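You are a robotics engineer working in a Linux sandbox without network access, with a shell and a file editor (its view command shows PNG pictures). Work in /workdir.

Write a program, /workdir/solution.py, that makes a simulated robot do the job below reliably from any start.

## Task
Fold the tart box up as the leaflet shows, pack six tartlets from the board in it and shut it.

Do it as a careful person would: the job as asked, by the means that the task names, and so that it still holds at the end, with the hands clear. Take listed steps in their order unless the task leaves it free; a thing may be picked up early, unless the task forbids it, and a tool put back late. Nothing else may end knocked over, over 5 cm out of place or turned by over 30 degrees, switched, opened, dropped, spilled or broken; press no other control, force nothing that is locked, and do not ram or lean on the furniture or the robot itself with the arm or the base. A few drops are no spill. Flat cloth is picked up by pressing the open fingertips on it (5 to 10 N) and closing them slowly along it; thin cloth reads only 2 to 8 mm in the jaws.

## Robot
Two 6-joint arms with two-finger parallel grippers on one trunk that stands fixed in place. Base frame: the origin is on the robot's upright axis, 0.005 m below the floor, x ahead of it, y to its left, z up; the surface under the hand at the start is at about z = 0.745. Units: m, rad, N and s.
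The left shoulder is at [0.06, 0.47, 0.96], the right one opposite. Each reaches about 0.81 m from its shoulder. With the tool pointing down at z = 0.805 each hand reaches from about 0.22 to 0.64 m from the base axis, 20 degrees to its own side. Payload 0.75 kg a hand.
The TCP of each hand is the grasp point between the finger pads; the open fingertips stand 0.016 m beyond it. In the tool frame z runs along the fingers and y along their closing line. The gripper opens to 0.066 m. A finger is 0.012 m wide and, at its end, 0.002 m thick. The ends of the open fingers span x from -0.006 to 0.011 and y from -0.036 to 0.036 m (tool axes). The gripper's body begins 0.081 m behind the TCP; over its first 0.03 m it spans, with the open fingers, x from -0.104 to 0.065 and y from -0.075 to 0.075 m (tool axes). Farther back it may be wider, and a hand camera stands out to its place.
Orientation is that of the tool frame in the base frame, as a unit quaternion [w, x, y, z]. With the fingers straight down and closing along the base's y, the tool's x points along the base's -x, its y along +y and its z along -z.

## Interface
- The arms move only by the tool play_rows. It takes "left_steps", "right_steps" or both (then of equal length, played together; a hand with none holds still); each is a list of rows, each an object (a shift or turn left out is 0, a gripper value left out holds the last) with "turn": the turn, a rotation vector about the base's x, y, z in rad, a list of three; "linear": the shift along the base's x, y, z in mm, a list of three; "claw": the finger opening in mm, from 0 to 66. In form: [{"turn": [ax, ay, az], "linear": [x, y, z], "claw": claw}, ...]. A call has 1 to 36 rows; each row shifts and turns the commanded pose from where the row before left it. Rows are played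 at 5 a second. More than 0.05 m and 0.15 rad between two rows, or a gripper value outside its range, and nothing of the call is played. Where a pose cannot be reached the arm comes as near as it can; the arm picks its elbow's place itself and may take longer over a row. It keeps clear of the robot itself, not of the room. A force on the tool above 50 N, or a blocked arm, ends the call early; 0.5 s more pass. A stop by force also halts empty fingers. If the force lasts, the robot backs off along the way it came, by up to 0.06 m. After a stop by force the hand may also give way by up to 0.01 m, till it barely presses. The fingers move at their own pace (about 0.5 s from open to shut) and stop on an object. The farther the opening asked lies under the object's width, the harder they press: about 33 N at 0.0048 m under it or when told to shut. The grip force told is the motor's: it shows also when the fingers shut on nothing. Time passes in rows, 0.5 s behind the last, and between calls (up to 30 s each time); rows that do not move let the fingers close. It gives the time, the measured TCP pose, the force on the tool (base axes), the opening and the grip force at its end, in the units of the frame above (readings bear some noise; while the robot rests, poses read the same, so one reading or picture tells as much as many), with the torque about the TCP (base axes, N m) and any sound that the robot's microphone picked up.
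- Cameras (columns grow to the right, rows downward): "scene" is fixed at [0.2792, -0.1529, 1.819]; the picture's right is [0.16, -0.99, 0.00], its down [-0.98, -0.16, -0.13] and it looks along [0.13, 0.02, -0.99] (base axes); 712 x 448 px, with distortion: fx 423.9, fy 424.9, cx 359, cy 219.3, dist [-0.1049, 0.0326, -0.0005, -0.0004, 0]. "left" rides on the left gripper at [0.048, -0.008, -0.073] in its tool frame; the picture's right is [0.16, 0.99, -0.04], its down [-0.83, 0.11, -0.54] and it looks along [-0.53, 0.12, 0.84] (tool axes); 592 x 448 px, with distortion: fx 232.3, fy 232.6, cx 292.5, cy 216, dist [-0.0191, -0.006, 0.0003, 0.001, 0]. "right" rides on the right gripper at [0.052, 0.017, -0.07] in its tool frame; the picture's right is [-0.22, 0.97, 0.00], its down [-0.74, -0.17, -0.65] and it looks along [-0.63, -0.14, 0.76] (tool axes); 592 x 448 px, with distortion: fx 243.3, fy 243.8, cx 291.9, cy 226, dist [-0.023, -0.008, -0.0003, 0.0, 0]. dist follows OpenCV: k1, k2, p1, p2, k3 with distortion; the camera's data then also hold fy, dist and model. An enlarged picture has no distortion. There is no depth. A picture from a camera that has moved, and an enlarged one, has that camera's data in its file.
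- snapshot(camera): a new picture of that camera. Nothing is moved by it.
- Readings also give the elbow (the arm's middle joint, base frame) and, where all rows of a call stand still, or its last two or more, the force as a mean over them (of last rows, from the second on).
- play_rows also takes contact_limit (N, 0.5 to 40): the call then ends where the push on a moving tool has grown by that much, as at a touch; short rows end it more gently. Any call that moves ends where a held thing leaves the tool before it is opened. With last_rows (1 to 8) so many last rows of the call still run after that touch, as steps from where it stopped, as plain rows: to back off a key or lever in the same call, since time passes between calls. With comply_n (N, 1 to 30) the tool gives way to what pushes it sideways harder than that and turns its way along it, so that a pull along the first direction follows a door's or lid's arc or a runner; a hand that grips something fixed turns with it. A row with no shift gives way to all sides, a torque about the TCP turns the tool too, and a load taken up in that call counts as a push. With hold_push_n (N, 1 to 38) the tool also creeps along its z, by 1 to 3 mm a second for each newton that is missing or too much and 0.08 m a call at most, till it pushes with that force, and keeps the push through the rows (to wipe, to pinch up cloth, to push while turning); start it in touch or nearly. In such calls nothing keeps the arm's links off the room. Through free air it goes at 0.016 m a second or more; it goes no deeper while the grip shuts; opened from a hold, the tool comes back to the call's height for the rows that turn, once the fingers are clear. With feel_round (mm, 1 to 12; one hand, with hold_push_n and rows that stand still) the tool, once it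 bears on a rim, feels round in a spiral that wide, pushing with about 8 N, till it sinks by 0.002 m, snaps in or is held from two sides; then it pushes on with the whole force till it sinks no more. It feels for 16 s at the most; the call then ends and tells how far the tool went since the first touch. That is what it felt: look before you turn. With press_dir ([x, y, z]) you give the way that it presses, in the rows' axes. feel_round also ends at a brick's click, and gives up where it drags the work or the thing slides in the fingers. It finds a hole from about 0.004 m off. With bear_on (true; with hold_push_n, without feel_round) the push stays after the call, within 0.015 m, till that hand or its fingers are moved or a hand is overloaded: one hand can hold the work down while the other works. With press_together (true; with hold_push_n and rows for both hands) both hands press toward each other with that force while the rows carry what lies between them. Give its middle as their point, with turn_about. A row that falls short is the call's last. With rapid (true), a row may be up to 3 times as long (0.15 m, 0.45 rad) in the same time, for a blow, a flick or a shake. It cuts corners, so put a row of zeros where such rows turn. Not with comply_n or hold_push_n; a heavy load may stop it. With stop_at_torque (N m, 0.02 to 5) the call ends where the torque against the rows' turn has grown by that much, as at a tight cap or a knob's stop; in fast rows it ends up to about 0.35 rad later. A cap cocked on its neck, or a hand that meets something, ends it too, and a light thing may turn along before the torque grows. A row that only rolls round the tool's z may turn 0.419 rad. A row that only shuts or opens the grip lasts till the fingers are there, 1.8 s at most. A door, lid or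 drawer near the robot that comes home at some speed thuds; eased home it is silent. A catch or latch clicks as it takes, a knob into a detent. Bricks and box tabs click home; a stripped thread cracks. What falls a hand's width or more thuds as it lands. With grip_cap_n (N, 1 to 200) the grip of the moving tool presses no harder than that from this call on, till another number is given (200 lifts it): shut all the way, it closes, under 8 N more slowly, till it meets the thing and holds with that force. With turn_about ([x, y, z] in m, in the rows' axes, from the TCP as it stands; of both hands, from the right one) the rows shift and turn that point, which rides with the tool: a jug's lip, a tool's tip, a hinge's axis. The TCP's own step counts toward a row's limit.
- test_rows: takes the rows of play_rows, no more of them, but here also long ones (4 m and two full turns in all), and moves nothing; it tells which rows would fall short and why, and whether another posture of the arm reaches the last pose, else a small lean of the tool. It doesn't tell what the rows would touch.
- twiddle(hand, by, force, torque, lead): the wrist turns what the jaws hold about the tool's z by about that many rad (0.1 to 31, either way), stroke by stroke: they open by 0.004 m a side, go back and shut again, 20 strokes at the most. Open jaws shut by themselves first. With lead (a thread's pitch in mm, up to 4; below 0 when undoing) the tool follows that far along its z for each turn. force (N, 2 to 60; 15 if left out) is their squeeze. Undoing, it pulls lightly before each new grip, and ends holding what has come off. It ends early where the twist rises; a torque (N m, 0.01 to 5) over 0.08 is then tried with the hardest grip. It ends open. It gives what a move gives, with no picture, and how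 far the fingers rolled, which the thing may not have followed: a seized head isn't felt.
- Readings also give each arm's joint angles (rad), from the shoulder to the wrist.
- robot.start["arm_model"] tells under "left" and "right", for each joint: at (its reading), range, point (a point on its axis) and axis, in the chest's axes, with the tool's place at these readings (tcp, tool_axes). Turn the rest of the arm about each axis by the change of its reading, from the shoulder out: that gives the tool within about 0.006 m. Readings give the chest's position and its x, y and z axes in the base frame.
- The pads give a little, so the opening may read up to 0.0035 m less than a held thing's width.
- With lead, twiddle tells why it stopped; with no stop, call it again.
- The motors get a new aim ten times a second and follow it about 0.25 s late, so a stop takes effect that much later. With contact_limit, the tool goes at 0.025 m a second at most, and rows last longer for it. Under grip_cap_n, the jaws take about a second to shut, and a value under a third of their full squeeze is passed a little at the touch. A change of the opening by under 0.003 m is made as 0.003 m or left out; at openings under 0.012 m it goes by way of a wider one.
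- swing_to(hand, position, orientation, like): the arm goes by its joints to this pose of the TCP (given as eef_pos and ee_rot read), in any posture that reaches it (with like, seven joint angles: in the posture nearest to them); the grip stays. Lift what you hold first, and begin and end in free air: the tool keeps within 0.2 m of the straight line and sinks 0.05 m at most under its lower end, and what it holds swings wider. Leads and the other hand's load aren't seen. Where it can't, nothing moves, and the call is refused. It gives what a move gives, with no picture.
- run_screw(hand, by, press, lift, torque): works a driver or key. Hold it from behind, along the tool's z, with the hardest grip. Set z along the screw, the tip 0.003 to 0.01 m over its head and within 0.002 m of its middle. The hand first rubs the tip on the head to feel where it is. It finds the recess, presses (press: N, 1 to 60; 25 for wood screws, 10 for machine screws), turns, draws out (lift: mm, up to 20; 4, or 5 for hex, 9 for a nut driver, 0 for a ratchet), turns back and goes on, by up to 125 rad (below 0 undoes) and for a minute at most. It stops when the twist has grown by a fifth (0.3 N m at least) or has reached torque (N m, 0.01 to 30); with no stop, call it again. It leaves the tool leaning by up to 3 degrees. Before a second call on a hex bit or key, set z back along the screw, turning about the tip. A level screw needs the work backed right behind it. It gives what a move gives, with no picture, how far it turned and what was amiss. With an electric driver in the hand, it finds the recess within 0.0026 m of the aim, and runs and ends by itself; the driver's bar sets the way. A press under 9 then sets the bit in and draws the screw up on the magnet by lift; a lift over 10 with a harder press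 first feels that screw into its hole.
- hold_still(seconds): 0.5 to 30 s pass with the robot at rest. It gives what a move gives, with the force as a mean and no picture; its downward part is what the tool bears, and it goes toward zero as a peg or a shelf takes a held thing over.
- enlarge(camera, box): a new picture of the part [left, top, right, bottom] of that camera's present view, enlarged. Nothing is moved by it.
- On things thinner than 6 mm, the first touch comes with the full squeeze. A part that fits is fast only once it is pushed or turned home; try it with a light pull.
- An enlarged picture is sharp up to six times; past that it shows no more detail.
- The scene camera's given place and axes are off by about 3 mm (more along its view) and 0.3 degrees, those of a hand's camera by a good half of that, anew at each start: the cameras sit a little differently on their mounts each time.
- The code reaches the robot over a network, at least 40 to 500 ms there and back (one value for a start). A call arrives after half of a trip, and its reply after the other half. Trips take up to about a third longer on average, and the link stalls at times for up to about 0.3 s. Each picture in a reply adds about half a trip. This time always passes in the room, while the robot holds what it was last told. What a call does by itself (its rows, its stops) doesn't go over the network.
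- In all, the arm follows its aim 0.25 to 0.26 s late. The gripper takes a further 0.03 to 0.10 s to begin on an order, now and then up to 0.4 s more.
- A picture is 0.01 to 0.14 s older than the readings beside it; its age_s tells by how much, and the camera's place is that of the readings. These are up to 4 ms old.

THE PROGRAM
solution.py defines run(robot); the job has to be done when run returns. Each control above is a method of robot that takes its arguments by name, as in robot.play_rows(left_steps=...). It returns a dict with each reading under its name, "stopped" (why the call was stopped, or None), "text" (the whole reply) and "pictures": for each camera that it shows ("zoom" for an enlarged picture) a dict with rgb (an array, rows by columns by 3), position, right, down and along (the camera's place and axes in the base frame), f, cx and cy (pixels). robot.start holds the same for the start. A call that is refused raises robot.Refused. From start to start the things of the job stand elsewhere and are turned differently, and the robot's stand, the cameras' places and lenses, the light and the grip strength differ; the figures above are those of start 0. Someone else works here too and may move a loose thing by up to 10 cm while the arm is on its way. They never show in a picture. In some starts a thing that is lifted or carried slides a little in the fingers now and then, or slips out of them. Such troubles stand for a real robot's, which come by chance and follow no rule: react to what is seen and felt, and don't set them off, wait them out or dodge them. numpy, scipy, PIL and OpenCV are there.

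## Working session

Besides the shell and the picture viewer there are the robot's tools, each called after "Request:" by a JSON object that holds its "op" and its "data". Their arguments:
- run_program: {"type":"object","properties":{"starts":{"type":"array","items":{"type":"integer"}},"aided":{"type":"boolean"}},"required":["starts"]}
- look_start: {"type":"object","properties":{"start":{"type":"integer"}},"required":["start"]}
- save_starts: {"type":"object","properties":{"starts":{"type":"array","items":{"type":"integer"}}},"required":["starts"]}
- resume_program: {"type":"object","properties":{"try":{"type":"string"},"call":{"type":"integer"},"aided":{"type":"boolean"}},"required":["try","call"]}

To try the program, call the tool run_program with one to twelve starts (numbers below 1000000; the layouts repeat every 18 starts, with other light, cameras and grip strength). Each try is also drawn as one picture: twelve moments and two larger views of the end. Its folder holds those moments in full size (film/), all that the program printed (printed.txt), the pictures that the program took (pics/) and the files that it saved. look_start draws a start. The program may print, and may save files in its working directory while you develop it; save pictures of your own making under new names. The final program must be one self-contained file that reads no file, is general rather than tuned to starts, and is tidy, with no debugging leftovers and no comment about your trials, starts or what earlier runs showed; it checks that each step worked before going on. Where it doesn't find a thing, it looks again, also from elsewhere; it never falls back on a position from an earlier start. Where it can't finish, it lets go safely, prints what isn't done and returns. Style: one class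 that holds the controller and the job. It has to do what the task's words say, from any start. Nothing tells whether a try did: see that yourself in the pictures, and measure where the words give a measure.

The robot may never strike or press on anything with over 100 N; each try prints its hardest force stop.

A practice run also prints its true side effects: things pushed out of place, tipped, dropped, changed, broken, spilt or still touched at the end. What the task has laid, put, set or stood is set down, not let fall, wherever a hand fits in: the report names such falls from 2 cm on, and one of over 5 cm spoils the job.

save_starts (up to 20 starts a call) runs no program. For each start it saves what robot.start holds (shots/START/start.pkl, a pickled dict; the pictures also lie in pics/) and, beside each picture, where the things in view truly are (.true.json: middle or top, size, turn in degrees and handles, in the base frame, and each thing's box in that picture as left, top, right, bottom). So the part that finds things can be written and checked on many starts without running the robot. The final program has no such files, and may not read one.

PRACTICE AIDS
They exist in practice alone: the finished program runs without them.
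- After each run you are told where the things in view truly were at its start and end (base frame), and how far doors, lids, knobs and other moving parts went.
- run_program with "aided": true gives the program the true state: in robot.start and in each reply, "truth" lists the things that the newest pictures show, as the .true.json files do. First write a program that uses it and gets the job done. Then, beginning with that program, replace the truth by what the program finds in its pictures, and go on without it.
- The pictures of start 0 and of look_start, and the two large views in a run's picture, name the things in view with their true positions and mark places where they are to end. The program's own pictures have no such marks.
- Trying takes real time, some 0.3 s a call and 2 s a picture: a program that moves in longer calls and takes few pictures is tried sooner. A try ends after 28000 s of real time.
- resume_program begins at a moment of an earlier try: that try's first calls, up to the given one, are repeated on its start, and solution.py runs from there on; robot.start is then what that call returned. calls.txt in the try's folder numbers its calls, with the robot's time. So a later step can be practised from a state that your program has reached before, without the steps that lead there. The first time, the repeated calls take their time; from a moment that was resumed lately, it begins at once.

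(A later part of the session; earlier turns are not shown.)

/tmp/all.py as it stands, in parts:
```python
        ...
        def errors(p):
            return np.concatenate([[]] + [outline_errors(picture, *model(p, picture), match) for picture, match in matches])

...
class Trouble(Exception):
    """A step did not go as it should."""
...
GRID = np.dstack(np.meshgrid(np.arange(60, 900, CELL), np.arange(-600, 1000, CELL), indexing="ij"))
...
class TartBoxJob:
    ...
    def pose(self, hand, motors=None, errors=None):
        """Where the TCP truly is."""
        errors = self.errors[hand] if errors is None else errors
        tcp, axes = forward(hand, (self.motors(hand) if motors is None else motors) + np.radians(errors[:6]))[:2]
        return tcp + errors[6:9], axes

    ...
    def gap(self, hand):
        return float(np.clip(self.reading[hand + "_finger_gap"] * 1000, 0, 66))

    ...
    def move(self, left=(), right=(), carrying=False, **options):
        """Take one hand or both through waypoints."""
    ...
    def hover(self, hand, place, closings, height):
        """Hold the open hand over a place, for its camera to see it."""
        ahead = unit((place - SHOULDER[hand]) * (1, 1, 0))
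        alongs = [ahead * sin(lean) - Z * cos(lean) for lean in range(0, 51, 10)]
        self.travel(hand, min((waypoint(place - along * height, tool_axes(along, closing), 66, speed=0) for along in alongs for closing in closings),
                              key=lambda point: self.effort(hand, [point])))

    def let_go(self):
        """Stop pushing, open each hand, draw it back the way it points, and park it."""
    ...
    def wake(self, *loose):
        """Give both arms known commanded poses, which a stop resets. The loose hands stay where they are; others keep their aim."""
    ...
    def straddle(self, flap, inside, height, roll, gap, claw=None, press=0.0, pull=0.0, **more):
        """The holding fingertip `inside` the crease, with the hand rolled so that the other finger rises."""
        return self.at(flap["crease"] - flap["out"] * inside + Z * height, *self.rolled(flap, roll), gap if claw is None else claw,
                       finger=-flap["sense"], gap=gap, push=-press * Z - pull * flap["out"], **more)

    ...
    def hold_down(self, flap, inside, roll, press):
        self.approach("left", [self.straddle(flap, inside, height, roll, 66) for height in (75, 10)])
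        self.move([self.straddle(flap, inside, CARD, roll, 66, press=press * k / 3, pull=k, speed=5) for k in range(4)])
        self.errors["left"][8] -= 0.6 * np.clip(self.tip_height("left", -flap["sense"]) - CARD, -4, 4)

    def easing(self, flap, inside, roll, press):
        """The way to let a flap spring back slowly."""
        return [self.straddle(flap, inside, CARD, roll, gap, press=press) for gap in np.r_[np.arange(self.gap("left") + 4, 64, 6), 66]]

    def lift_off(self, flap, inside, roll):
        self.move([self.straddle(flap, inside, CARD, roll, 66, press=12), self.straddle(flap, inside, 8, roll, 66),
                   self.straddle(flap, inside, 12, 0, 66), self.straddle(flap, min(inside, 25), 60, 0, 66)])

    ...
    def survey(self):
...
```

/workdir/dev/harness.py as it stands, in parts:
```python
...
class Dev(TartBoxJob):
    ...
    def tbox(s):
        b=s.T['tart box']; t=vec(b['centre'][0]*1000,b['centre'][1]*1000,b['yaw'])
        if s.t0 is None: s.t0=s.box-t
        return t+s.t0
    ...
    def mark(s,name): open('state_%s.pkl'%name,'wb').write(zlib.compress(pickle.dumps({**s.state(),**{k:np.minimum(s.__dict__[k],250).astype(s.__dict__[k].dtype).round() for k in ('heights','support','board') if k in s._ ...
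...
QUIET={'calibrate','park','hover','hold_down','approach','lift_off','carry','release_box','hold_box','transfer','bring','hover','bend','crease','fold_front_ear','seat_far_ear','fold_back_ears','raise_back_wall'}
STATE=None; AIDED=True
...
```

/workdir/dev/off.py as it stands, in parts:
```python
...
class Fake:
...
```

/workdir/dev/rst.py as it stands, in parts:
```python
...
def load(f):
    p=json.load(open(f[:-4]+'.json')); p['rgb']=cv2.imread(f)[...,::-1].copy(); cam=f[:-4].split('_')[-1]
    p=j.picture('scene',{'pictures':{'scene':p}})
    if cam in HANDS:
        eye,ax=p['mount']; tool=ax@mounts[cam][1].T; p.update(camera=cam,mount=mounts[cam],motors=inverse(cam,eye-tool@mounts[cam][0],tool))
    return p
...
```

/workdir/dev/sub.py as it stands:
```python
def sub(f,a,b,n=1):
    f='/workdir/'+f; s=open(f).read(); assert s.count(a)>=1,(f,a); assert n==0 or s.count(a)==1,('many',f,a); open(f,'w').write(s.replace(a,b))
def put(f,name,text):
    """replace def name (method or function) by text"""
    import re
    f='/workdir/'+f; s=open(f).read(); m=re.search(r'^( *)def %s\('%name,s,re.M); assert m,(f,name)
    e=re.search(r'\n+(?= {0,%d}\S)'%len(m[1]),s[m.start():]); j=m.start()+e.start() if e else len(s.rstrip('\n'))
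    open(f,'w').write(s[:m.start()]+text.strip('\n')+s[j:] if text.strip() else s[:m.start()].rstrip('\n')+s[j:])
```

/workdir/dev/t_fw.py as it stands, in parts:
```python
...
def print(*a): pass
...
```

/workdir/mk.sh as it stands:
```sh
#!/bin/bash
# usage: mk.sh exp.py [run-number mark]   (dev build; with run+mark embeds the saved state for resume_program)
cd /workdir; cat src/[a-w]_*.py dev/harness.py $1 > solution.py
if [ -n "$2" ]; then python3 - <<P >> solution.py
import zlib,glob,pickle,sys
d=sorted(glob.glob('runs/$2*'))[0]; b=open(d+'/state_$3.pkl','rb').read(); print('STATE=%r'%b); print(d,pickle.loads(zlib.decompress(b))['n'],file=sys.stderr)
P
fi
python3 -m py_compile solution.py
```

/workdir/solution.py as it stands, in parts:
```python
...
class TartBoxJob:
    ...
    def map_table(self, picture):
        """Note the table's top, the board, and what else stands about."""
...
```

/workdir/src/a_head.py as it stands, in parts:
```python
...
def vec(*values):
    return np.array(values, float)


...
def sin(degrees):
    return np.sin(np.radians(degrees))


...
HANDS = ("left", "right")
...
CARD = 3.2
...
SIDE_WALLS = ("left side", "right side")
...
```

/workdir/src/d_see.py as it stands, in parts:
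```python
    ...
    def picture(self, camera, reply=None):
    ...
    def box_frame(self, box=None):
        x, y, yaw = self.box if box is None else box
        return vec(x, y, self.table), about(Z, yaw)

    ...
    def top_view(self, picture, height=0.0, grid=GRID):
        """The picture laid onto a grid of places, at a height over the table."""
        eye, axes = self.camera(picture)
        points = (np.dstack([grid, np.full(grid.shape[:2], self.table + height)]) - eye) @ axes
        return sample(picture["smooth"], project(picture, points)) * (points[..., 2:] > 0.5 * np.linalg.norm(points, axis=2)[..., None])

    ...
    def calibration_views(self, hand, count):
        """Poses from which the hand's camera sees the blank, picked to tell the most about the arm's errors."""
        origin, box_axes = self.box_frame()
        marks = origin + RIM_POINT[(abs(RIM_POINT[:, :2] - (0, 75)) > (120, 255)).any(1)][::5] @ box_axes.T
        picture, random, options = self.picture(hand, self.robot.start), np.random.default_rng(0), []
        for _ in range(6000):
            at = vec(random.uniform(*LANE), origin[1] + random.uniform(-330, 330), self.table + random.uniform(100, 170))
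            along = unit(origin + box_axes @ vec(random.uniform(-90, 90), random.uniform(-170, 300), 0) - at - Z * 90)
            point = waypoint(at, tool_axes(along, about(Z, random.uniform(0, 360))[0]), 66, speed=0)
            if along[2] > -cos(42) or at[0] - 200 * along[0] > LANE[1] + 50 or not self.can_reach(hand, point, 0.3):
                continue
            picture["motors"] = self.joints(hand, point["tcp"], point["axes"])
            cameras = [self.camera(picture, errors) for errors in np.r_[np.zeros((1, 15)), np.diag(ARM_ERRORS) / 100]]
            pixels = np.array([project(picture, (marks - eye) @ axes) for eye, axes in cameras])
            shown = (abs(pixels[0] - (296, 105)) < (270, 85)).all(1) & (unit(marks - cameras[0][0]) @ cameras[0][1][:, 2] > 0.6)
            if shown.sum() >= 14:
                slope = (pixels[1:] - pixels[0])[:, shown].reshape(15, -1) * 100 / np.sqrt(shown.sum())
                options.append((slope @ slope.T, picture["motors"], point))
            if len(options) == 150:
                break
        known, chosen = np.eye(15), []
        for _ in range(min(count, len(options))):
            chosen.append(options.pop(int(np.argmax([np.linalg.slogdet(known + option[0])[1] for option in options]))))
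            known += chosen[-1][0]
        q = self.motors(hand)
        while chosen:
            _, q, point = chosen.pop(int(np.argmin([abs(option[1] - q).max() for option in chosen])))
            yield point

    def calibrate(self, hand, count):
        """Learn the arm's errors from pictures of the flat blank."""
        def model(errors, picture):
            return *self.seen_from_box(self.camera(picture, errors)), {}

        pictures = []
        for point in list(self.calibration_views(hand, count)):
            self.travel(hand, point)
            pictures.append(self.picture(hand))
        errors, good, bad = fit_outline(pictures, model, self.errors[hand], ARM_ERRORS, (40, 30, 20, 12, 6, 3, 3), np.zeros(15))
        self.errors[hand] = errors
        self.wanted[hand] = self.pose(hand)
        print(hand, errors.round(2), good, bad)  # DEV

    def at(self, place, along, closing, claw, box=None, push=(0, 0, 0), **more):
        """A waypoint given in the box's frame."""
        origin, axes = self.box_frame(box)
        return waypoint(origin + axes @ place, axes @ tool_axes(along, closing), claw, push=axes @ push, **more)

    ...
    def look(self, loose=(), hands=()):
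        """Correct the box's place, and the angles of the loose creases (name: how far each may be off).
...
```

```bash
cd /workdir && cat dev/t_cal.py; cat dev/off.py | head -40; cat src/b_vis.py; cat runs/146_start308/calls.txt | head -26
```

```text
import pickle,glob,time
exec(open('src/a_head.py').read()+open('src/b_vis.py').read())
np.set_printoptions(suppress=True,linewidth=200,precision=2)
L=pickle.load(open(glob.glob('runs/014*/log.pkl')[0],'rb'))
pics={'left':[],'right':[]}
for d in L:
    if 'time' in d: r=d
    for h in HANDS:
        if h in d['pictures']:
            p=dict(d['pictures'][h]); q=r[h+'_ee_rot']; R=Rotation.from_quat(q[1:]+q[:1]).as_matrix(); t=np.array(r[h+'_eef_pos'])*1000
            p['q']=inverse(h,t,R); p['mount']=((p['position']*1000-t)@R,R.T@np.c_[p['right'],p['down'],p['along']]); p['smooth']=cv2.GaussianBlur(p['rgb'].astype(np.float32),(0,0),.7); pics[h].append(p)
c=vec(401,203,747); B=about(Z,17)
def model(x,p,h='left'):
    t,R=forward(h,p['q']+np.radians(x[:6]))[:2]
    return (t+x[6:9]+R@(p['mount'][0]+x[9:12])-c)@B,B.T@R@turn(np.radians(x[12:]))@p['mount'][1],{}
S=vec(*[2.5]*6,6,6,6,1.5,1.5,1.5,.2,.2,.2)
P=pics['left']; print(len(P))
for EDGE_MIX in (0,.5,.9):
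    t=time.time(); x,sd,g,b=fit_outline(P,model,np.zeros(15),S,(30,20,12,6,3,3))
    e=fit_outline.last[1]; print(EDGE_MIX,x,g.sum(),b.sum(),np.median(e),np.median(abs(e)),time.time()-t)
print(sd)
import pickle,glob,time,json,sys
for _f in sorted(glob.glob('/workdir/src/[a-w]_*.py')): globals().setdefault('_src',[]).append(open(_f).read())
open('/tmp/all.py','w').write(''.join(_src)); exec(compile(''.join(_src),'/tmp/all.py','exec'))
np.set_printoptions(suppress=True,linewidth=200,precision=2)
class Fake:
    def __init__(s,i):
        s.start=pickle.load(open(f'/workdir/shots/{i}/start.pkl','rb')); T=json.load(open(f'/workdir/shots/{i}/pics/000_scene.true.json')); s.T=T if isinstance(T,list) else T['things']
        b=[t for t in s.T if t['name']=='tart box'][0]; s.box=vec(b['centre'][0]*1000,b['centre'][1]*1000,b['yaw']); s.table=b['foot_top_z'][0]*1000


def project(picture, points):
    """Pixels of points given in the camera's own axes."""
    depth = np.maximum(points[..., 2], 1)
    x, y = points[..., 0] / depth, points[..., 1] / depth
    k = picture.get("dist", np.zeros(5))
    r2 = np.minimum(x * x + y * y, 4)
    radial = 1 + r2 * (k[0] + r2 * (k[1] + r2 * k[4]))
    x, y = (x * radial + 2 * k[2] * x * y + k[3] * (r2 + 2 * x * x),
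            y * radial + 2 * k[3] * x * y + k[2] * (r2 + 2 * y * y))
    return np.stack([picture["cx"] + picture["f"] * x, picture["cy"] + picture.get("fy", picture["f"]) * y], -1)


def sample(image, pixels):
    pixels = pixels.astype(np.float32)
    return cv2.remap(image, pixels[..., 0], pixels[..., 1], cv2.INTER_LINEAR)


def greenness(colours):
    return np.log((colours[..., 1] + 8) / (colours[..., 0] + 8))


def yellowness(colours):
    return (colours[..., :2].min(-1) - colours[..., 2]) / (colours[..., :2].max(-1) + 20)


def place_points(frames, panel, points):
    axes, shifts = (np.array(column) for column in zip(*frames.values()))
    return np.einsum("nij,nj->ni", axes[panel], points) + shifts[panel]


def meets_box(frames, eye, rays):
    """Which of the rays from the eye (box frame) meet the box."""
    hit = np.zeros(len(rays), bool)
    for name, (axes, shift) in frames.items():
        start, _, out = panel_edges(PANELS[name][3])
        origin, ways = (eye - shift) @ axes, rays @ axes
        for level in (0, CARD / 2, CARD):
            at = origin + ways * ((level - origin[2]) / (ways[:, 2] + 1e-9))[:, None]
            hit |= (at @ out.T - (start * out).sum(1) < 0.2).all(1)
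    return hit


def match_outline(picture, eye, axes, angles, reach):
    """Look, within `reach` pixels of the box's expected outline, for where card borders on table.

    eye and axes are the camera's, in the box frame. Returns the outline's points (panel, flat place), the pixels and
    normals found for them, and how many points that should have shown were missed.
    """
    frames = panel_frames(angles)
    turned = np.array([frame[0] for frame in frames.values()])[RIM_PANEL]
    middle = place_points(frames, RIM_PANEL, RIM_POINT)
    out = np.einsum("nij,nj->ni", turned, RIM_OUT)
    across = unit(np.cross(middle - eye, np.cross(out, turned[:, :, 2])))
    across *= np.sign((across * out).sum(1))[:, None]
    flat = RIM_POINT + Z * CARD / 2 * np.sign((across * turned[:, :, 2]).sum(1))[:, None]
    rays = place_points(frames, RIM_PANEL, flat) - eye
    far = np.linalg.norm(rays, axis=1)[:, None]
    pixel = project(picture, rays @ axes)
    height, width = picture["rgb"].shape[:2]
    keep = (rays @ axes[:, 2] > 0.5 * far[:, 0]) & (pixel > 4).all(1) & (pixel < (width - 5, height - 5)).all(1)
    for step in (2, 5):
        keep[keep] = ~meets_box(frames, eye, (rays + across * far * step / picture["f"])[keep])
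    if keep.sum() < 5:
        return None
    tangent = unit(project(picture, (rays + np.cross(out, turned[:, :, 2])) @ axes) - pixel)
    normal = np.c_[tangent[:, 1], -tangent[:, 0]]
    normal *= np.sign(((project(picture, (rays + across) @ axes) - pixel) * normal).sum(1))[:, None]
    pixel, normal = pixel[keep], normal[keep]

    steps = np.arange(-reach - 4, reach + 4.1, 0.5)
    colours = sample(picture["smooth"], pixel[:, None] + normal[:, None] * steps[:, None])
    band = cv2.blur(colours, (5, 1))
    inner, outer = band[:, 2:-14], band[:, 14:-2]
    level = np.percentile(colours[..., 1], 90)
    rise = greenness(outer) - greenness(inner)
    valid = (rise > 0.07) & (inner[..., 1] > 0.42 * level) & (inner[..., 0] > 0.8 * outer[..., 0]) & (outer[..., 1] > 0.25 * level)
    if valid.any():
        valid &= greenness(inner) > np.median(greenness(inner)[valid]) - 0.13
    white = cv2.GaussianBlur(colours[..., 0] - 0.5 * colours[..., 1], (5, 1), 1)
    fall = (white[:, 6:-10] - white[:, 10:-6]) / (inner[..., 1] + 20)
    best = np.clip((fall * valid).argmax(1), 1, fall.shape[1] - 2)
    rows = np.arange(len(best))
    a, b, c = fall[rows, best - 1], fall[rows, best], fall[rows, best + 1]
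    found = valid[rows, best] & (b >= np.maximum(a, c)) & (b > 0.02)
    offset = steps[best + 8] + 0.25 * (a - c) / np.minimum(a - 2 * b + c, -1e-9)
    missed = ~found & (colours[:, len(steps) // 2 - 8:len(steps) // 2 + 9, 1].min(1) > 0.42 * level)
    return dict(panel=RIM_PANEL[keep][found], flat=flat[keep][found], normal=normal[found],
                pixel=(pixel + normal * offset[:, None])[found], missed=missed.sum())


def outline_errors(picture, eye, axes, angles, match):
    points = place_points(panel_frames(angles), match["panel"], match["flat"])
    return ((project(picture, (points - eye) @ axes) - match["pixel"]) * match["normal"]).sum(1)


def fit_outline(pictures, model, start, spread, reaches, prior=None):
    """Adjust parameters till the box's outline fits the pictures.

    model(parameters, picture) gives the camera's place and axes in the box frame, and the crease angles. `spread` is
    how far each parameter may be from `prior`. Returns the parameters, and how many outline points fit and don't.
    """
    x = np.array(start, float)
    prior = x.copy() if prior is None else prior
    for reach in reaches:
        matches = [(picture, match_outline(picture, *model(x, picture), reach)) for picture in pictures]
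        matches = [(picture, match) for picture, match in matches if match]

        def errors(p):
            return np.concatenate([[]] + [outline_errors(picture, *model(p, picture), match) for picture, match in matches])

        error = errors(x)
        slope = np.array([(errors(x + step * 1e-3) - error) * 1e3 for step in np.diag(spread)]).T
        for scale in (reach, reach / 2, reach / 3, reach / 4):
            weight = 1 / (1 + (error / scale) ** 2) ** 2 / max(1, reach / 4) ** 2
            normal_matrix = slope.T @ (slope * weight[:, None]) + np.eye(len(x))
            change = -np.linalg.solve(normal_matrix, slope.T @ (weight * error) + (x - prior) / spread)
            x, error = x + change * spread, error + slope @ change
    close = abs(errors(x)) < 1.5
    return x, close.sum(), (~close).sum() + sum(match["missed"] for _, match in matches)
1 1.0 s swing_to
2 2.4 s swing_to
3 7.9 s play_rows
4 8.6 s snapshot
5 10.8 s snapshot
6 11.7 s enlarge
7 12.6 s snapshot
8 17.5 s play_rows
9 22.3 s play_rows
10 22.9 s snapshot
11 27.3 s play_rows
12 27.8 s snapshot
13 31.1 s play_rows
14 31.6 s snapshot
15 38.1 s play_rows
16 38.7 s snapshot
17 47.4 s play_rows
18 51.1 s play_rows
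19 51.7 s snapshot
20 54.5 s play_rows
21 55.2 s snapshot
22 63.8 s play_rows
23 64.3 s enlarge
24 65.3 s snapshot
25 66.2 s enlarge
26 72.9 s play_rows
```

```bash
cd /workdir && cat > dev/t_views.py <<'E'
exec(open('dev/off.py').read())
import zlib
def job(i):
    r=Fake(i); g=TartBoxJob(r); g.box=r.box; g.table=r.table
    return g
if __name__=='__main__':
    g=job(308); g.__dict__.update(pickle.loads(zlib.decompress(open('runs/146_start308/state_cal.pkl','rb').read())))
    print(g.box)
    for h in HANDS:
        p=g.picture(h,g.robot.start); print(h,p['mount'],p['f'],p['cx'],p['cy'],p['rgb'].shape,len(list(g.calibration_views(h,150))))
    print(g.heights.max(), np.argwhere(g.heights>100).min(0)*4+GRID[0,0], np.argwhere(g.heights>100).max(0)*4+GRID[0,0])
    cv2.imwrite('/tmp/m.png',cv2.resize(np.minimum(g.heights*2,255).astype(np.uint8)[::-1,::-1],None,fx=2,fy=2))
E
python3 dev/t_views.py
```

```text
[427.59  74.35  -5.67]
left (array([ 53.58, -19.69, -74.21]), array([[ 0.34, -0.75, -0.57],
       [ 0.94,  0.31,  0.15],
       [ 0.06, -0.59,  0.81]])) 199.2 300.2 235.6 (448, 592, 3) 150
right (array([ 57.11,  10.15, -74.94]), array([[-0.18, -0.8 , -0.57],
       [ 0.98, -0.14, -0.1 ],
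       [ 0.  , -0.58,  0.81]])) 193.5 289.8 219.7 (448, 592, 3) 150
250.0 [ 744. -260.] [896. 156.]
```

View /workdir/runs/146_start308/pics/000_left.png

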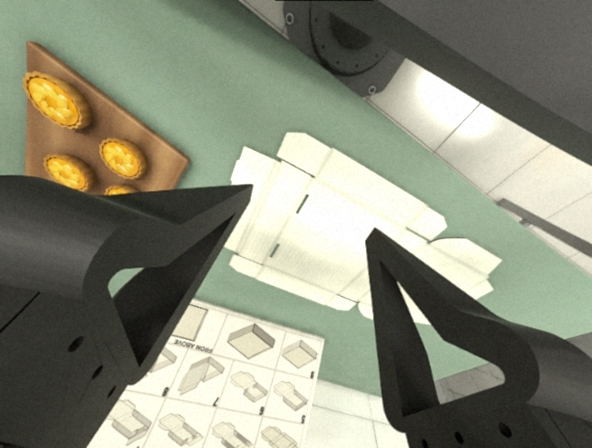

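```bash
cd /workdir && cat > /tmp/t.py <<'E'
exec(open('dev/off.py').read())
r=Fake(308); g=TartBoxJob(r)
L=pickle.load(open('runs/146_start308/log.pkl','rb'))
print([(d['n'],d['pic']['camera']) for d in L][:14])
def pic(d):
    p=dict(d['pic'],rgb=cv2.imdecode(d['png'],1)); p['smooth']=cv2.GaussianBlur(p['rgb'].astype(np.float32),(0,0),.7); return p
d=[d for d in L if d['n']==7][0]; g.__dict__.update(d['state']); p=pic(d); g.map_table(p)
print(g.box,g.table,[len(list(g.calibration_views(h,150))) for h in HANDS])
v=g.top_view(p).astype(np.uint8); h=np.dstack([np.minimum(g.heights*2,255).astype(np.uint8)]*3)
cv2.imwrite('/tmp/m.png',cv2.resize(np.r_[v[::-1,::-1,::-1],h[::-1,::-1]],None,fx=2,fy=2))
E
python3 /tmp/t.py; sed -n '/def calibration_views/,/def calibrate/p' runs/146_start308/solution.py | diff - <(sed -n '/def calibration_views/,/def calibrate/p' src/d_see.py)
```

```text
[(4, 'scene'), (5, 'scene'), (6, 'scene'), (7, 'scene'), (10, 'right'), (12, 'right'), (14, 'right'), (16, 'right'), (19, 'right'), (21, 'right'), (23, 'scene'), (24, 'scene'), (25, 'scene'), (27, 'scene')]
[427.45  74.21  -5.67] 739.3472513626016 [150, 150]
```

View /tmp/m.png

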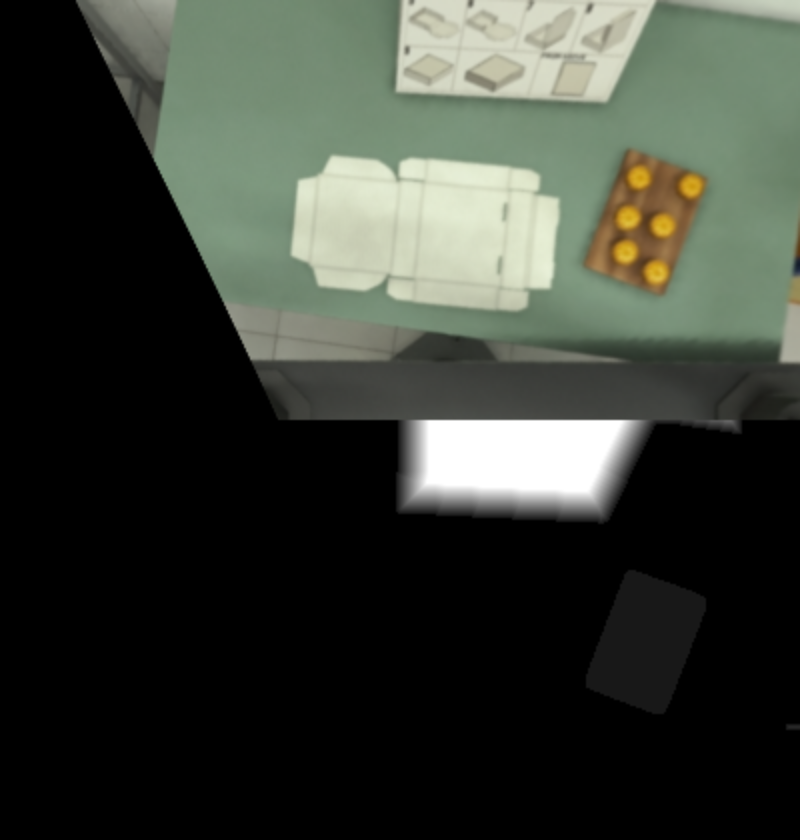

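```bash
cd /workdir && python3 - <<'E'
exec(open('dev/sub.py').read())
sub('src/d_see.py','picture, random, options = self.picture(hand, self.robot.start), np.random.default_rng(0), []','picture, random, options = self.picture(hand), np.random.default_rng(int(self.reading["time"])), []')
sub('src/d_see.py','''        self.errors[hand] = errors
        self.wanted[hand] = self.pose(hand)
        print(hand, errors.round(2), good, bad)  # DEV
''','''        print(hand, errors.round(2), good, bad)  # DEV
        if good < 2 * bad + 150:
            raise Trouble(f"the {hand} hand's pictures don't fit the flat box")
        self.errors[hand] = errors
        self.wanted[hand] = self.pose(hand)
''')
E
cat > dev/x7.py <<'E'
AIDED=False
QUIET|={'trial','lift_edge','exp','pry'}
def show(g,name,flap,t=''):
    c,B=g.box_frame(g.tbox()); p,R=g.pose('left'); gap=g.gap('left'); o=flap['out']; a=g.T[name]['now']
    A,Bt=[(p+R@vec(3,k*(gap/2+1),16)-c)@B for k in (-flap['sense'],flap['sense'])]; F=g.reading['left_contact_force']@B
    print(' %s A %.1f %.1f B %.1f %.1f pull %.0f P %.0f g %.1f/%.0f ang %.1f dep %.1f sl %.0f'%(t,A@o,A[2],Bt@o,Bt[2],F@o,F[2],gap,g.reading['left_grip_force'],a,flap['length']*sin(a)-Bt[2],(g.tbox()-g.box)[:2]@(B@o)[:2]))
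def trial(g,name,parts,P=38,first=-2.4):
    flap=g.flap(name); below=g.straddle(flap,16,0,0,66); g.hover('left',below['tcp'],[below['axes'][:,1]],150); g.look({name:15},['left']); g.angles[name]=g.T[name]['now']
    print('trial',name,'skew',flap['skew'])
    inside=63.5-flap['length']
    pinch=lambda roll,skew=0,press=P,pull=6: g.straddle(dict(flap,skew=flap['skew']+skew),inside,CARD,roll,62.5-roll**2/300,48,press,pull)
    g.hold_down(flap,inside,first,14)
    g.move([pinch(first,0,14,1)]*8,grip_cap_n=6); show(g,name,flap)
    v=1.0
    for k,(roll,skew,sq,pull) in enumerate([(-.2,0,6,6)]*3+parts):
        g.vigour['left']=v
        g.move([pinch(roll,skew,P,pull)]*2,grip_cap_n=sq)
        if k>1: show(g,name,flap,'r%g s%g'%(roll,skew))
        v=min(v+(42-np.linalg.norm(g.reading['left_contact_force']))/50,2.2)
        if g.reading['left_grip_force']<2: break
    g.vigour['left']=1
    g.move(g.easing(flap,inside,roll,26)); g.lift_off(flap,inside,roll); print('rest',g.T[name]['now'])
def exp(g):
    if not STATE: g.wake(*HANDS); g.survey(); g.mark('cal')
    name=min(SIDE_WALLS,key=lambda n:g.flap(n)['effort'])
    up=lambda sq,pull,skew=0,a=2:[(r,skew,sq,pull) for r in list(range(a,10))+[11,13,15,18,21,24,27]]
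    for parts in (up(4,2),up(7,4),[(3,0,10,5),(3,10,10,5),(3,20,10,5),(3,0,10,5),(3,-20,10,5),(3,0,10,5),(3,20,10,5),(3,0,10,5),(3,-20,10,5)]+up(11,6,-20,4)):
        try: trial(g,name,parts)
        except Trouble as e: print(str(e)[:90]); g.let_go()
E
./mk.sh dev/x7.py 146_start303 cal
```

```text
runs/146_start303 40
```

Request:
{"op": "resume_program", "data": {"try": "146_start303", "call": 40, "aided": true}}

```text
start 303: the program ran to its end; ended at 149 s after 51 calls; force stops 0; side effects: none; picture: runs/147_start303/film.png
truly, at the start (base frame, m): tart box middle [0.407, 0.137, 0.733], turned -8.0 degrees; tartlet middle [0.531, -0.232, 0.755], turned -52.0 degrees; tart box inside top [0.408, 0.139, 0.735], turned -8.0 degrees; tartlet middle [0.598, -0.152, 0.755], turned 95.0 degrees; tartlet middle [0.498, -0.154, 0.755], turned -68.0 degrees; tartlet middle [0.621, -0.256, 0.755], turned 143.0 degrees; tartlet middle [0.533, -0.092, 0.755], turned 136.0 degrees; tartlet middle [0.664, -0.208, 0.755], turned -11.0 degrees; tart box front wall middle [0.392, 0.028, 0.733], turned to -0.0 degrees (shut 90.0, open 0.0); tart box wall top middle [0.389, 0.001, 0.733], turned to -0.0 degrees (shut 90.0, open 0.0); tart box left side middle [0.288, 0.154, 0.733], turned to 0.0 degrees (shut 90.0, open 0.0); tart box right side middle [0.526, 0.121, 0.733], turned to 0.0 degrees (shut 90.0, open 0.0); tart box inner wall middle [0.385, -0.025, 0.733], turned to 0.0 degrees (shut 90.0, open 0.0); tart box left front ear middle [0.273, 0.042, 0.733], turned to -0.0 degrees (shut 90.0, open 0.0); tart box back wall middle [0.422, 0.247, 0.733], turned to -0.0 degrees (shut 90.0, open 0.0); tart box right front ear middle [0.511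, 0.01, 0.733], turned to -0.0 degrees (shut 90.0, open 0.0)
truly, at the end (base frame, m): tart box middle [0.411, 0.137, 0.733], turned -8.0 degrees; tartlet middle [0.531, -0.232, 0.755], turned -52.0 degrees; tart box inside top [0.411, 0.139, 0.735], turned -8.0 degrees; tartlet middle [0.598, -0.152, 0.755], turned 95.0 degrees; tartlet middle [0.498, -0.154, 0.755], turned -68.0 degrees; tartlet middle [0.621, -0.256, 0.755], turned 143.0 degrees; tartlet middle [0.533, -0.092, 0.755], turned 136.0 degrees; tartlet middle [0.664, -0.208, 0.755], turned -11.0 degrees; tart box left side middle [0.292, 0.154, 0.734], turned to 1.0 degrees (shut 90.0, open 0.0); tart box left front ear middle [0.277, 0.043, 0.734], turned to 0.0 degrees (shut 90.0, open 0.0); tart box left back ear middle [0.308, 0.263, 0.734], turned to 0.1 degrees (shut 90.0, open 0.0); tart box front wall middle [0.396, 0.028, 0.733], turned to 0.0 degrees (shut 90.0, open 0.0); tart box back wall middle [0.427, 0.246, 0.733], turned to -0.0 degrees (shut 90.0, open 0.0); tart box wall top middle [0.392, 0.001, 0.733], turned to -0.0 degrees (shut 90.0, open 0.0); tart box inner wall middle [0.388, -0.025, 0.733], turned to -0.0 degrees (shut 90.0, open 0.0); tart box left lid wing middle [0.332, 0.369, 0.733], turned to 0.0 degrees (shut 90.0, open 0.0)
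truly, parts that move: tart box front wall turns from 90 (shut) to 0 (open) degrees: -0 at the start, -0 to -0 on the way, 0 at the end; tart box wall top turns from 90 (shut) to 0 (open) degrees: -0 at the start, -0 to -0 on the way, -0 at the end; tart box left side turns from 90 (shut) to 0 (open) degrees: 0 at the start, 0 to 9.8 on the way, 1 at the end; tart box right side turns from 90 (shut) to 0 (open) degrees: 0 at the start, 0 to 0 on the way, 0 at the end; tart box inner wall turns from 90 (shut) to 0 (open) degrees: 0 at the start, 0 to 0 on the way, -0 at the end; tart box left front ear turns from 90 (shut) to 0 (open) degrees: -0 at the start, -0 to -0 on the way, 0 at the end; tart box back wall turns from 90 (shut) to 0 (open) degrees: -0 at the start, -0 to -0 on the way, -0 at the end; tart box right front ear turns from 90 (shut) to 0 (open) degrees: -0 at the start, -0 to -0 on the way, -0 at the end
```

```bash
cd /workdir && cat $(ls -d runs/* | tail -1)/out.txt | cut -c1-150
```

```text
44 look (0 0 0) ls~-1 468/18 
trial left side skew 0
  A 82.0 2.7 B 145.0 -0.1 pull 4 P 18 g 61.1/6 ang -0.0 dep 0.1 sl -2
 r-0.2 s0 A 81.9 2.7 B 144.9 2.2 pull 10 P 40 g 61.0/5 ang 2.7 dep 0.1 sl -3
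 r2 s0 A 81.9 2.8 B 144.9 4.5 pull 6 P 40 g 61.0/5 ang 5.2 dep -0.2 sl -3
 r3 s0 A 81.8 2.8 B 144.7 5.4 pull 8 P 42 g 61.0/4 ang 6.2 dep -0.3 sl -3
 r4 s0 A 81.5 2.7 B 144.4 6.1 pull 7 P 40 g 61.0/5 ang 6.8 dep -0.5 sl -3
 r5 s0 A 81.8 2.6 B 144.4 7.3 pull 7 P 40 g 60.8/5 ang 7.7 dep -1.0 sl -3
 r6 s0 A 81.9 2.7 B 133.1 7.3 pull 3 P 39 g 49.4/0 ang 0.2 dep -7.2 sl -2
rest 0.2
60 look (3 -1 -0) ls~-1 474/15 
trial left side skew 0
  A 80.8 2.9 B 145.1 0.1 pull 3 P 16 g 62.4/7 ang 0.1 dep -0.1 sl -2
 r-0.2 s0 A 80.5 3.2 B 144.7 2.5 pull 8 P 40 g 62.2/6 ang 2.5 dep -0.5 sl -2
 r2 s0 A 80.6 2.9 B 144.8 5.0 pull 9 P 40 g 62.2/6 ang 5.5 dep -0.4 sl -2
 r3 s0 A 80.5 2.9 B 144.7 5.6 pull 9 P 41 g 62.2/6 ang 6.3 dep -0.4 sl -2
 r4 s0 A 80.3 3.1 B 144.4 6.8 pull 9 P 42 g 62.2/7 ang 7.6 dep -0.6 sl -2
 r5 s0 A 80.3 3.1 B 144.1 8.0 pull 10 P 42 g 62.0/6 ang 9.0 dep -0.6 sl -2
 r6 s0 A 80.2 3.0 B 143.9 8.8 pull 9 P 40 g 62.0/6 ang 9.8 dep -0.8 sl -2
 r7 s0 A 81.3 2.9 B 132.1 8.2 pull 3 P 38 g 49.1/0 ang 0.0 dep -8.2 sl -2
rest 0.0
78 look (0 1 -0) ls~-1 469/17 
trial left side skew 0
  A 81.8 3.2 B 145.0 0.3 pull 5 P 20 g 61.2/6 ang -0.0 dep -0.3 sl -2
 r-0.2 s0 A 81.5 3.3 B 144.5 2.9 pull 9 P 40 g 61.0/6 ang 2.7 dep -0.7 sl -2
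 r3 s0 A 81.5 3.3 B 144.3 6.1 pull 10 P 40 g 60.8/9 ang 6.6 dep -0.7 sl -2
 r3 s10 A 81.3 3.8 B 144.0 6.4 pull 11 P 42 g 60.8/9 ang 6.0 dep -1.4 sl -2
 r3 s20 A 81.0 4.6 B 143.8 7.1 pull 9 P 41 g 60.8/9 ang 5.9 dep -2.2 sl -2
 r3 s0 A 82.0 3.4 B 132.2 4.9 pull -4 P 30 g 48.2/1 ang 1.0 dep -4.0 sl -2
rest 1.0
== mark end 91 t=149
```

```bash
cd /workdir && python3 - <<'E'
s=open('dev/x7.py').read()
a=s.index('    up=lambda'); 
s=s[:a]+'''    up=lambda sq,pull,skew=0,a=2:[(r,skew,sq,pull) for r in [-.2,3,6,7,8,9,10,11,12,14,16,18,21,24,27]]
    for n,parts in (('left side',up(13,11)),('right side',up(16,8)),('left lid wing',up(13,11))):
        try: trial(g,n,parts)
        except Trouble as e: print(str(e)[:90]); g.let_go()
'''
open('dev/x7.py','w').write(s)
E
./mk.sh dev/x7.py 146_start303 cal
```

```text
runs/146_start303 40
```

Request:
{"op": "resume_program", "data": {"try": "146_start303", "call": 40, "aided": true}}

```text
start 303: the program ran to its end; ended at 140 s after 45 calls; force stops 0; side effects: none; picture: runs/148_start303/film.png
truly, at the start (base frame, m): tart box middle [0.407, 0.137, 0.733], turned -8.0 degrees; tartlet middle [0.531, -0.232, 0.755], turned -52.0 degrees; tart box inside top [0.408, 0.139, 0.735], turned -8.0 degrees; tartlet middle [0.598, -0.152, 0.755], turned 95.0 degrees; tartlet middle [0.498, -0.154, 0.755], turned -68.0 degrees; tartlet middle [0.621, -0.256, 0.755], turned 143.0 degrees; tartlet middle [0.533, -0.092, 0.755], turned 136.0 degrees; tartlet middle [0.664, -0.208, 0.755], turned -11.0 degrees; tart box front wall middle [0.392, 0.028, 0.733], turned to -0.0 degrees (shut 90.0, open 0.0); tart box wall top middle [0.389, 0.001, 0.733], turned to -0.0 degrees (shut 90.0, open 0.0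); tart box left side middle [0.288, 0.154, 0.733], turned to 0.0 degrees (shut 90.0, open 0.0); tart box right side middle [0.526, 0.121, 0.733], turned to 0.0 degrees (shut 90.0, open 0.0); tart box inner wall middle [0.385, -0.025, 0.733], turned to 0.0 degrees (shut 90.0, open 0.0); tart box left front ear middle [0.273, 0.042, 0.733], turned to -0.0 degrees (shut 90.0, open 0.0); tart box back wall middle [0.422, 0.247, 0.733], turned to -0.0 degrees (shut 90.0, open 0.0); tart box right front ear middle [0.511, 0.01, 0.733], turned to -0.0 degrees (shut 90.0, open 0.0)
truly, at the end (base frame, m): tart box middle [0.42, 0.137, 0.733], turned -7.0 degrees; tartlet middle [0.531, -0.232, 0.755], turned -52.0 degrees; tart box inside top [0.42, 0.138, 0.735], turned -7.0 degrees; tartlet middle [0.598, -0.152, 0.755], turned 95.0 degrees; tartlet middle [0.498, -0.154, 0.755], turned -68.0 degrees; tartlet middle [0.621, -0.256, 0.755], turned 143.0 degrees; tartlet middle [0.533, -0.092, 0.755], turned 136.0 degrees; tartlet middle [0.664, -0.208, 0.755], turned -11.0 degrees; tart box left lid wing middle [0.338, 0.367, 0.733], turned to 0.5 degrees (shut 90.0, open 0.0); tart box lid middle [0.447, 0.35, 0.733], turned to 0.0 degrees (shut 90.0, open 0.0); tart box left back ear middle [0.315, 0.261, 0.733], turned to 0.1 degrees (shut 90.0, open 0.0); tart box lid flap middle [0.459, 0.45, 0.733], turned to 0.1 degrees (shut 90.0, open 0.0); tart box back wall middle [0.434, 0.246, 0.733], turned to -0.0 degrees (shut 90.0, open 0.0); tart box right lid wing middle [0.557, 0.339, 0.733], turned to 0.0 degrees (shut 90.0, open 0.0); tart box left side middle [0.301, 0.152, 0.733], turned to 0.1 degrees (shut 90.0, open 0.0); tart box right back ear middle [0.553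, 0.23, 0.734], turned to 0.5 degrees (shut 90.0, open 0.0)
truly, parts that move: tart box front wall turns from 90 (shut) to 0 (open) degrees: -0 at the start, -0 to -0 on the way, 0 at the end; tart box wall top turns from 90 (shut) to 0 (open) degrees: -0 at the start, -0 to -0 on the way, -0 at the end; tart box left side turns from 90 (shut) to 0 (open) degrees: 0 at the start, 0 to 12.7 on the way, 0.1 at the end; tart box right side turns from 90 (shut) to 0 (open) degrees: 0 at the start, -0.1 to 0 on the way, -0 at the end; tart box inner wall turns from 90 (shut) to 0 (open) degrees: 0 at the start, 0 to 0 on the way, -0 at the end; tart box left front ear turns from 90 (shut) to 0 (open) degrees: -0 at the start, -0 to -0 on the way, 0 at the end; tart box back wall turns from 90 (shut) to 0 (open) degrees: -0 at the start, -0.1 to -0 on the way, -0 at the end; tart box right front ear turns from 90 (shut) to 0 (open) degrees: -0 at the start, -0 to 0.3 on the way, 0.3 at the end
```

```bash
cd /workdir && cat $(ls -d runs/* | tail -1)/out.txt | cut -c1-150
```

```text
44 look (0 0 -0) ls~-1 467/19 
trial left side skew 0
  A 82.1 2.8 B 144.8 0.0 pull 4 P 18 g 60.8/5 ang -0.0 dep -0.0 sl -2
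 r-0.2 s0 A 81.4 2.7 B 144.1 2.4 pull 8 P 40 g 60.7/4 ang 2.6 dep -0.3 sl -2
 r-0.2 s0 A 81.6 2.8 B 144.1 2.2 pull 11 P 36 g 60.5/13 ang 2.4 dep -0.2 sl -4
 r3 s0 A 81.6 2.8 B 143.7 5.2 pull 11 P 36 g 60.2/12 ang 6.0 dep -0.3 sl -6
 r6 s0 A 82.3 2.7 B 144.1 8.2 pull 13 P 37 g 60.1/12 ang 9.7 dep -0.3 sl -7
 r7 s0 A 81.7 2.6 B 143.4 9.1 pull 13 P 38 g 60.1/11 ang 10.8 dep -0.2 sl -7
 r8 s0 A 82.1 2.6 B 143.6 10.1 pull 12 P 41 g 60.0/11 ang 11.9 dep -0.4 sl -8
 r9 s0 A 82.1 2.6 B 143.4 10.8 pull 14 P 38 g 59.9/10 ang 12.7 dep -0.4 sl -8
 r10 s0 A 81.7 3.0 B 130.2 10.1 pull 5 P 33 g 47.0/0 ang 0.0 dep -10.1 sl -7
rest 0.1
62 look (5 -1 -0) rs~1 433/7 
trial right side skew 0
  A 90.2 3.3 B 139.9 1.0 pull 5 P 7 g 47.8/0 ang -0.0 dep -1.0 sl -6
rest -0.0
74 look (3 1 -0) llw~2 615/34 
trial left lid wing skew 0
  A 67.3 2.4 B 130.4 -0.0 pull 7 P 16 g 61.2/6 ang 0.1 dep 0.1 sl -1
 r-0.2 s0 A 68.0 2.1 B 131.1 1.8 pull 11 P 39 g 61.1/6 ang 2.9 dep 0.2 sl -4
 r-0.2 s0 A 68.7 2.3 B 131.7 1.3 pull 9 P 30 g 61.0/12 ang 2.2 dep 0.1 sl -8
 r3 s0 A 68.8 2.3 B 131.4 4.2 pull 10 P 31 g 60.6/11 ang 6.3 dep 0.0 sl -10
 r6 s0 A 69.2 2.3 B 118.4 5.7 pull 2 P 29 g 47.3/0 ang 0.5 dep -5.3 sl -11
rest 0.5
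== mark end 85 t=140
```

```bash
cd /workdir && python3 - <<'E'
s=open('dev/x7.py').read()
a=s.index('    up=lambda'); 
s=s[:a]+'''    up=lambda sq,pull,skew=0,a=2:[(r,skew,sq if k>1 else 10,pull) for k,r in enumerate([3,6,6,8,9,10,11,12,14,16,18,21,24,27])]
    for n,parts in (('left side',up(16,6)),('left side',up(21,6)),('left side',up(28,6))):
        try: trial(g,n,parts)
        except Trouble as e: print(str(e)[:90]); g.let_go()
'''
open('dev/x7.py','w').write(s)
E
./mk.sh dev/x7.py 146_start303 cal
```

```text
runs/146_start303 40
```

Request:
{"op": "resume_program", "data": {"try": "146_start303", "call": 40, "aided": true}}

```text
start 303: the program ran to its end; ended at 148 s after 51 calls; force stops 0; side effects: none; picture: runs/149_start303/film.png
truly, at the start (base frame, m): tart box middle [0.407, 0.137, 0.733], turned -8.0 degrees; tartlet middle [0.531, -0.232, 0.755], turned -52.0 degrees; tart box inside top [0.408, 0.139, 0.735], turned -8.0 degrees; tartlet middle [0.598, -0.152, 0.755], turned 95.0 degrees; tartlet middle [0.498, -0.154, 0.755], turned -68.0 degrees; tartlet middle [0.621, -0.256, 0.755], turned 143.0 degrees; tartlet middle [0.533, -0.092, 0.755], turned 136.0 degrees; tartlet middle [0.664, -0.208, 0.755], turned -11.0 degrees; tart box front wall middle [0.392, 0.028, 0.733], turned to -0.0 degrees (shut 90.0, open 0.0); tart box wall top middle [0.389, 0.001, 0.733], turned to -0.0 degrees (shut 90.0, open 0.0); tart box left side middle [0.288, 0.154, 0.733], turned to 0.0 degrees (shut 90.0, open 0.0); tart box right side middle [0.526, 0.121, 0.733], turned to 0.0 degrees (shut 90.0, open 0.0); tart box inner wall middle [0.385, -0.025, 0.733], turned to 0.0 degrees (shut 90.0, open 0.0); tart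 box left front ear middle [0.273, 0.042, 0.733], turned to -0.0 degrees (shut 90.0, open 0.0); tart box back wall middle [0.422, 0.247, 0.733], turned to -0.0 degrees (shut 90.0, open 0.0); tart box right front ear middle [0.511, 0.01, 0.733], turned to -0.0 degrees (shut 90.0, open 0.0)
truly, at the end (base frame, m): tart box middle [0.426, 0.131, 0.733], turned -7.0 degrees; tartlet middle [0.531, -0.232, 0.755], turned -52.0 degrees; tart box inside top [0.426, 0.133, 0.735], turned -7.0 degrees; tartlet middle [0.598, -0.152, 0.755], turned 95.0 degrees; tartlet middle [0.498, -0.154, 0.755], turned -68.0 degrees; tartlet middle [0.621, -0.256, 0.755], turned 143.0 degrees; tartlet middle [0.533, -0.092, 0.755], turned 136.0 degrees; tartlet middle [0.664, -0.208, 0.755], turned -11.0 degrees; tart box left side middle [0.307, 0.147, 0.733], turned to 0.3 degrees (shut 90.0, open 0.0); tart box left front ear middle [0.292, 0.036, 0.733], turned to 0.1 degrees (shut 90.0, open 0.0); tart box left back ear middle [0.321, 0.256, 0.733], turned to 0.1 degrees (shut 90.0, open 0.0); tart box front wall middle [0.412, 0.022, 0.733], turned to 0.1 degrees (shut 90.0, open 0.0); tart box back wall middle [0.44, 0.241, 0.733], turned to 0.0 degrees (shut 90.0, open 0.0); tart box wall top middle [0.408, -0.005, 0.733], turned to -0.0 degrees (shut 90.0, open 0.0); tart box inner wall middle [0.405, -0.031, 0.733], turned to -0.0 degrees (shut 90.0, open 0.0); tart box left lid wing middle [0.345, 0.362, 0.733], turned to 0.0 degrees (shut 90.0, open 0.0)
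truly, parts that move: tart box front wall turns from 90 (shut) to 0 (open) degrees: -0 at the start, -0 to 0.1 on the way, 0.1 at the end; tart box wall top turns from 90 (shut) to 0 (open) degrees: -0 at the start, -0 to -0 on the way, -0 at the end; tart box left side turns from 90 (shut) to 0 (open) degrees: 0 at the start, 0 to 14.4 on the way, 0.3 at the end; tart box right side turns from 90 (shut) to 0 (open) degrees: 0 at the start, 0 to 0 on the way, 0 at the end; tart box inner wall turns from 90 (shut) to 0 (open) degrees: 0 at the start, 0 to 0 on the way, -0 at the end; tart box left front ear turns from 90 (shut) to 0 (open) degrees: -0 at the start, -0 to 0.1 on the way, 0.1 at the end; tart box back wall turns from 90 (shut) to 0 (open) degrees: -0 at the start, -0 to -0 on the way, 0 at the end; tart box right front ear turns from 90 (shut) to 0 (open) degrees: -0 at the start, -0 to -0 on the way, -0 at the end
```

```bash
cd /workdir && cat $(ls -d runs/* | tail -1)/out.txt | cut -c1-150
```

```text
44 look (0 0 0) ls~-1 466/20 
trial left side skew 0
  A 82.2 2.6 B 144.8 0.1 pull 5 P 18 g 60.6/4 ang 0.0 dep -0.1 sl -2
 r-0.2 s0 A 82.5 2.7 B 145.0 2.4 pull 9 P 38 g 60.5/4 ang 2.5 dep -0.3 sl -3
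 r3 s0 A 82.7 2.7 B 144.8 5.3 pull 11 P 41 g 60.2/9 ang 6.1 dep -0.2 sl -3
 r6 s0 A 82.4 2.7 B 144.1 8.5 pull 11 P 39 g 60.0/8 ang 10.0 dep -0.3 sl -3
 r6 s0 A 82.9 2.7 B 144.1 8.6 pull 8 P 39 g 59.5/14 ang 10.1 dep -0.3 sl -3
 r8 s0 A 83.0 2.6 B 143.8 10.6 pull 11 P 41 g 59.3/14 ang 12.5 dep -0.4 sl -3
 r9 s0 A 82.9 2.7 B 143.4 11.9 pull 12 P 40 g 59.2/14 ang 13.7 dep -0.7 sl -3
 r10 s0 A 83.0 2.7 B 131.9 10.7 pull 7 P 36 g 47.5/0 ang 0.1 dep -10.6 sl -2
rest 0.1
61 look (3 -2 -0) ls~-1 474/15 
trial left side skew 0
  A 81.7 3.0 B 145.0 0.2 pull 5 P 17 g 61.4/7 ang -0.0 dep -0.2 sl -2
 r-0.2 s0 A 82.0 3.1 B 145.2 2.6 pull 7 P 38 g 61.2/6 ang 2.6 dep -0.5 sl -3
 r3 s0 A 81.5 3.1 B 144.5 5.7 pull 12 P 40 g 61.1/9 ang 6.2 dep -0.6 sl -3
 r6 s0 A 81.9 3.2 B 144.4 9.3 pull 9 P 41 g 60.8/8 ang 10.4 dep -0.8 sl -3
 r6 s0 A 84.8 3.3 B 144.0 9.1 pull 9 P 40 g 57.5/16 ang 10.2 dep -0.8 sl -4
 r8 s0 A 89.4 3.1 B 143.7 10.3 pull 12 P 42 g 52.8/15 ang 11.8 dep -0.6 sl -5
 r9 s0 A 89.6 3.1 B 143.6 11.1 pull 11 P 39 g 52.6/14 ang 12.7 dep -0.7 sl -5
 r10 s0 A 90.0 3.2 B 143.6 12.1 pull 11 P 40 g 52.4/14 ang 13.7 dep -0.9 sl -5
 r11 s0 A 89.9 3.1 B 143.3 13.0 pull 12 P 41 g 52.3/13 ang 14.4 dep -1.3 sl -5
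 r12 s0 A 90.4 3.2 B 137.9 12.7 pull 10 P 39 g 46.4/0 ang 0.1 dep -12.6 sl -5
rest 0.1
80 look (8 -2 0) ls~-1 479/7 
trial left side skew 0
  A 79.8 3.0 B 144.7 0.3 pull 5 P 17 g 62.9/8 ang 0.3 dep -0.0 sl -1
 r-0.2 s0 A 79.5 3.1 B 144.1 2.6 pull 11 P 41 g 62.6/7 ang 2.9 dep -0.2 sl -1
 r3 s0 A 79.5 2.9 B 144.0 6.1 pull 12 P 40 g 62.5/9 ang 7.1 dep -0.2 sl -1
 r6 s0 A 79.4 3.0 B 143.4 9.2 pull 12 P 40 g 62.3/9 ang 10.8 dep -0.3 sl -1
 r6 s0 A 90.6 3.0 B 138.7 7.6 pull 10 P 39 g 46.4/0 ang 0.3 dep -7.4 sl -6
rest 0.3
== mark end 91 t=148
```

```bash
cd /workdir && python3 - <<'E'
s=open('dev/x7.py').read()
a=s.index('def exp'); 
s=s[:a]+'''def pre(g,name,rolls):
    flap=g.flap(name); inside=63.5-flap['length']
    pinch=lambda roll,press=20,pull=3,claw=48: g.straddle(flap,inside,CARD,roll,62.5 if claw<66 else 66,claw,press,pull)
    g.hold_down(flap,inside,-2.4,20)
    for r in rolls:
        g.move([pinch(-2.4)]*8,grip_cap_n=6); show(g,name,flap,'pinch')
        g.move([pinch(r)]*3); show(g,name,flap,'up')
        g.move([pinch(r,20,0,66)]*4); show(g,name,flap,'open')
        g.move([pinch(-2.4,20,0,66)]*2); show(g,name,flap,'down')
    g.lift_off(flap,inside,0)
def exp(g):
    up=lambda sq,pull,skew=0,a=2:[(r,skew,sq if k>1 else 10,pull) for k,r in enumerate([3,6,6,8,9,10,11,12,14,16,18,21,24,27])]
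    pre(g,'left side',(2,0.7,-1,-0.2))
    trial(g,'left side',up(13,6))
'''
open('dev/x7.py','w').write(s.replace("'exp',","'exp','pre',"))
E
./mk.sh dev/x7.py 146_start303 cal
```

```text
runs/146_start303 40
```

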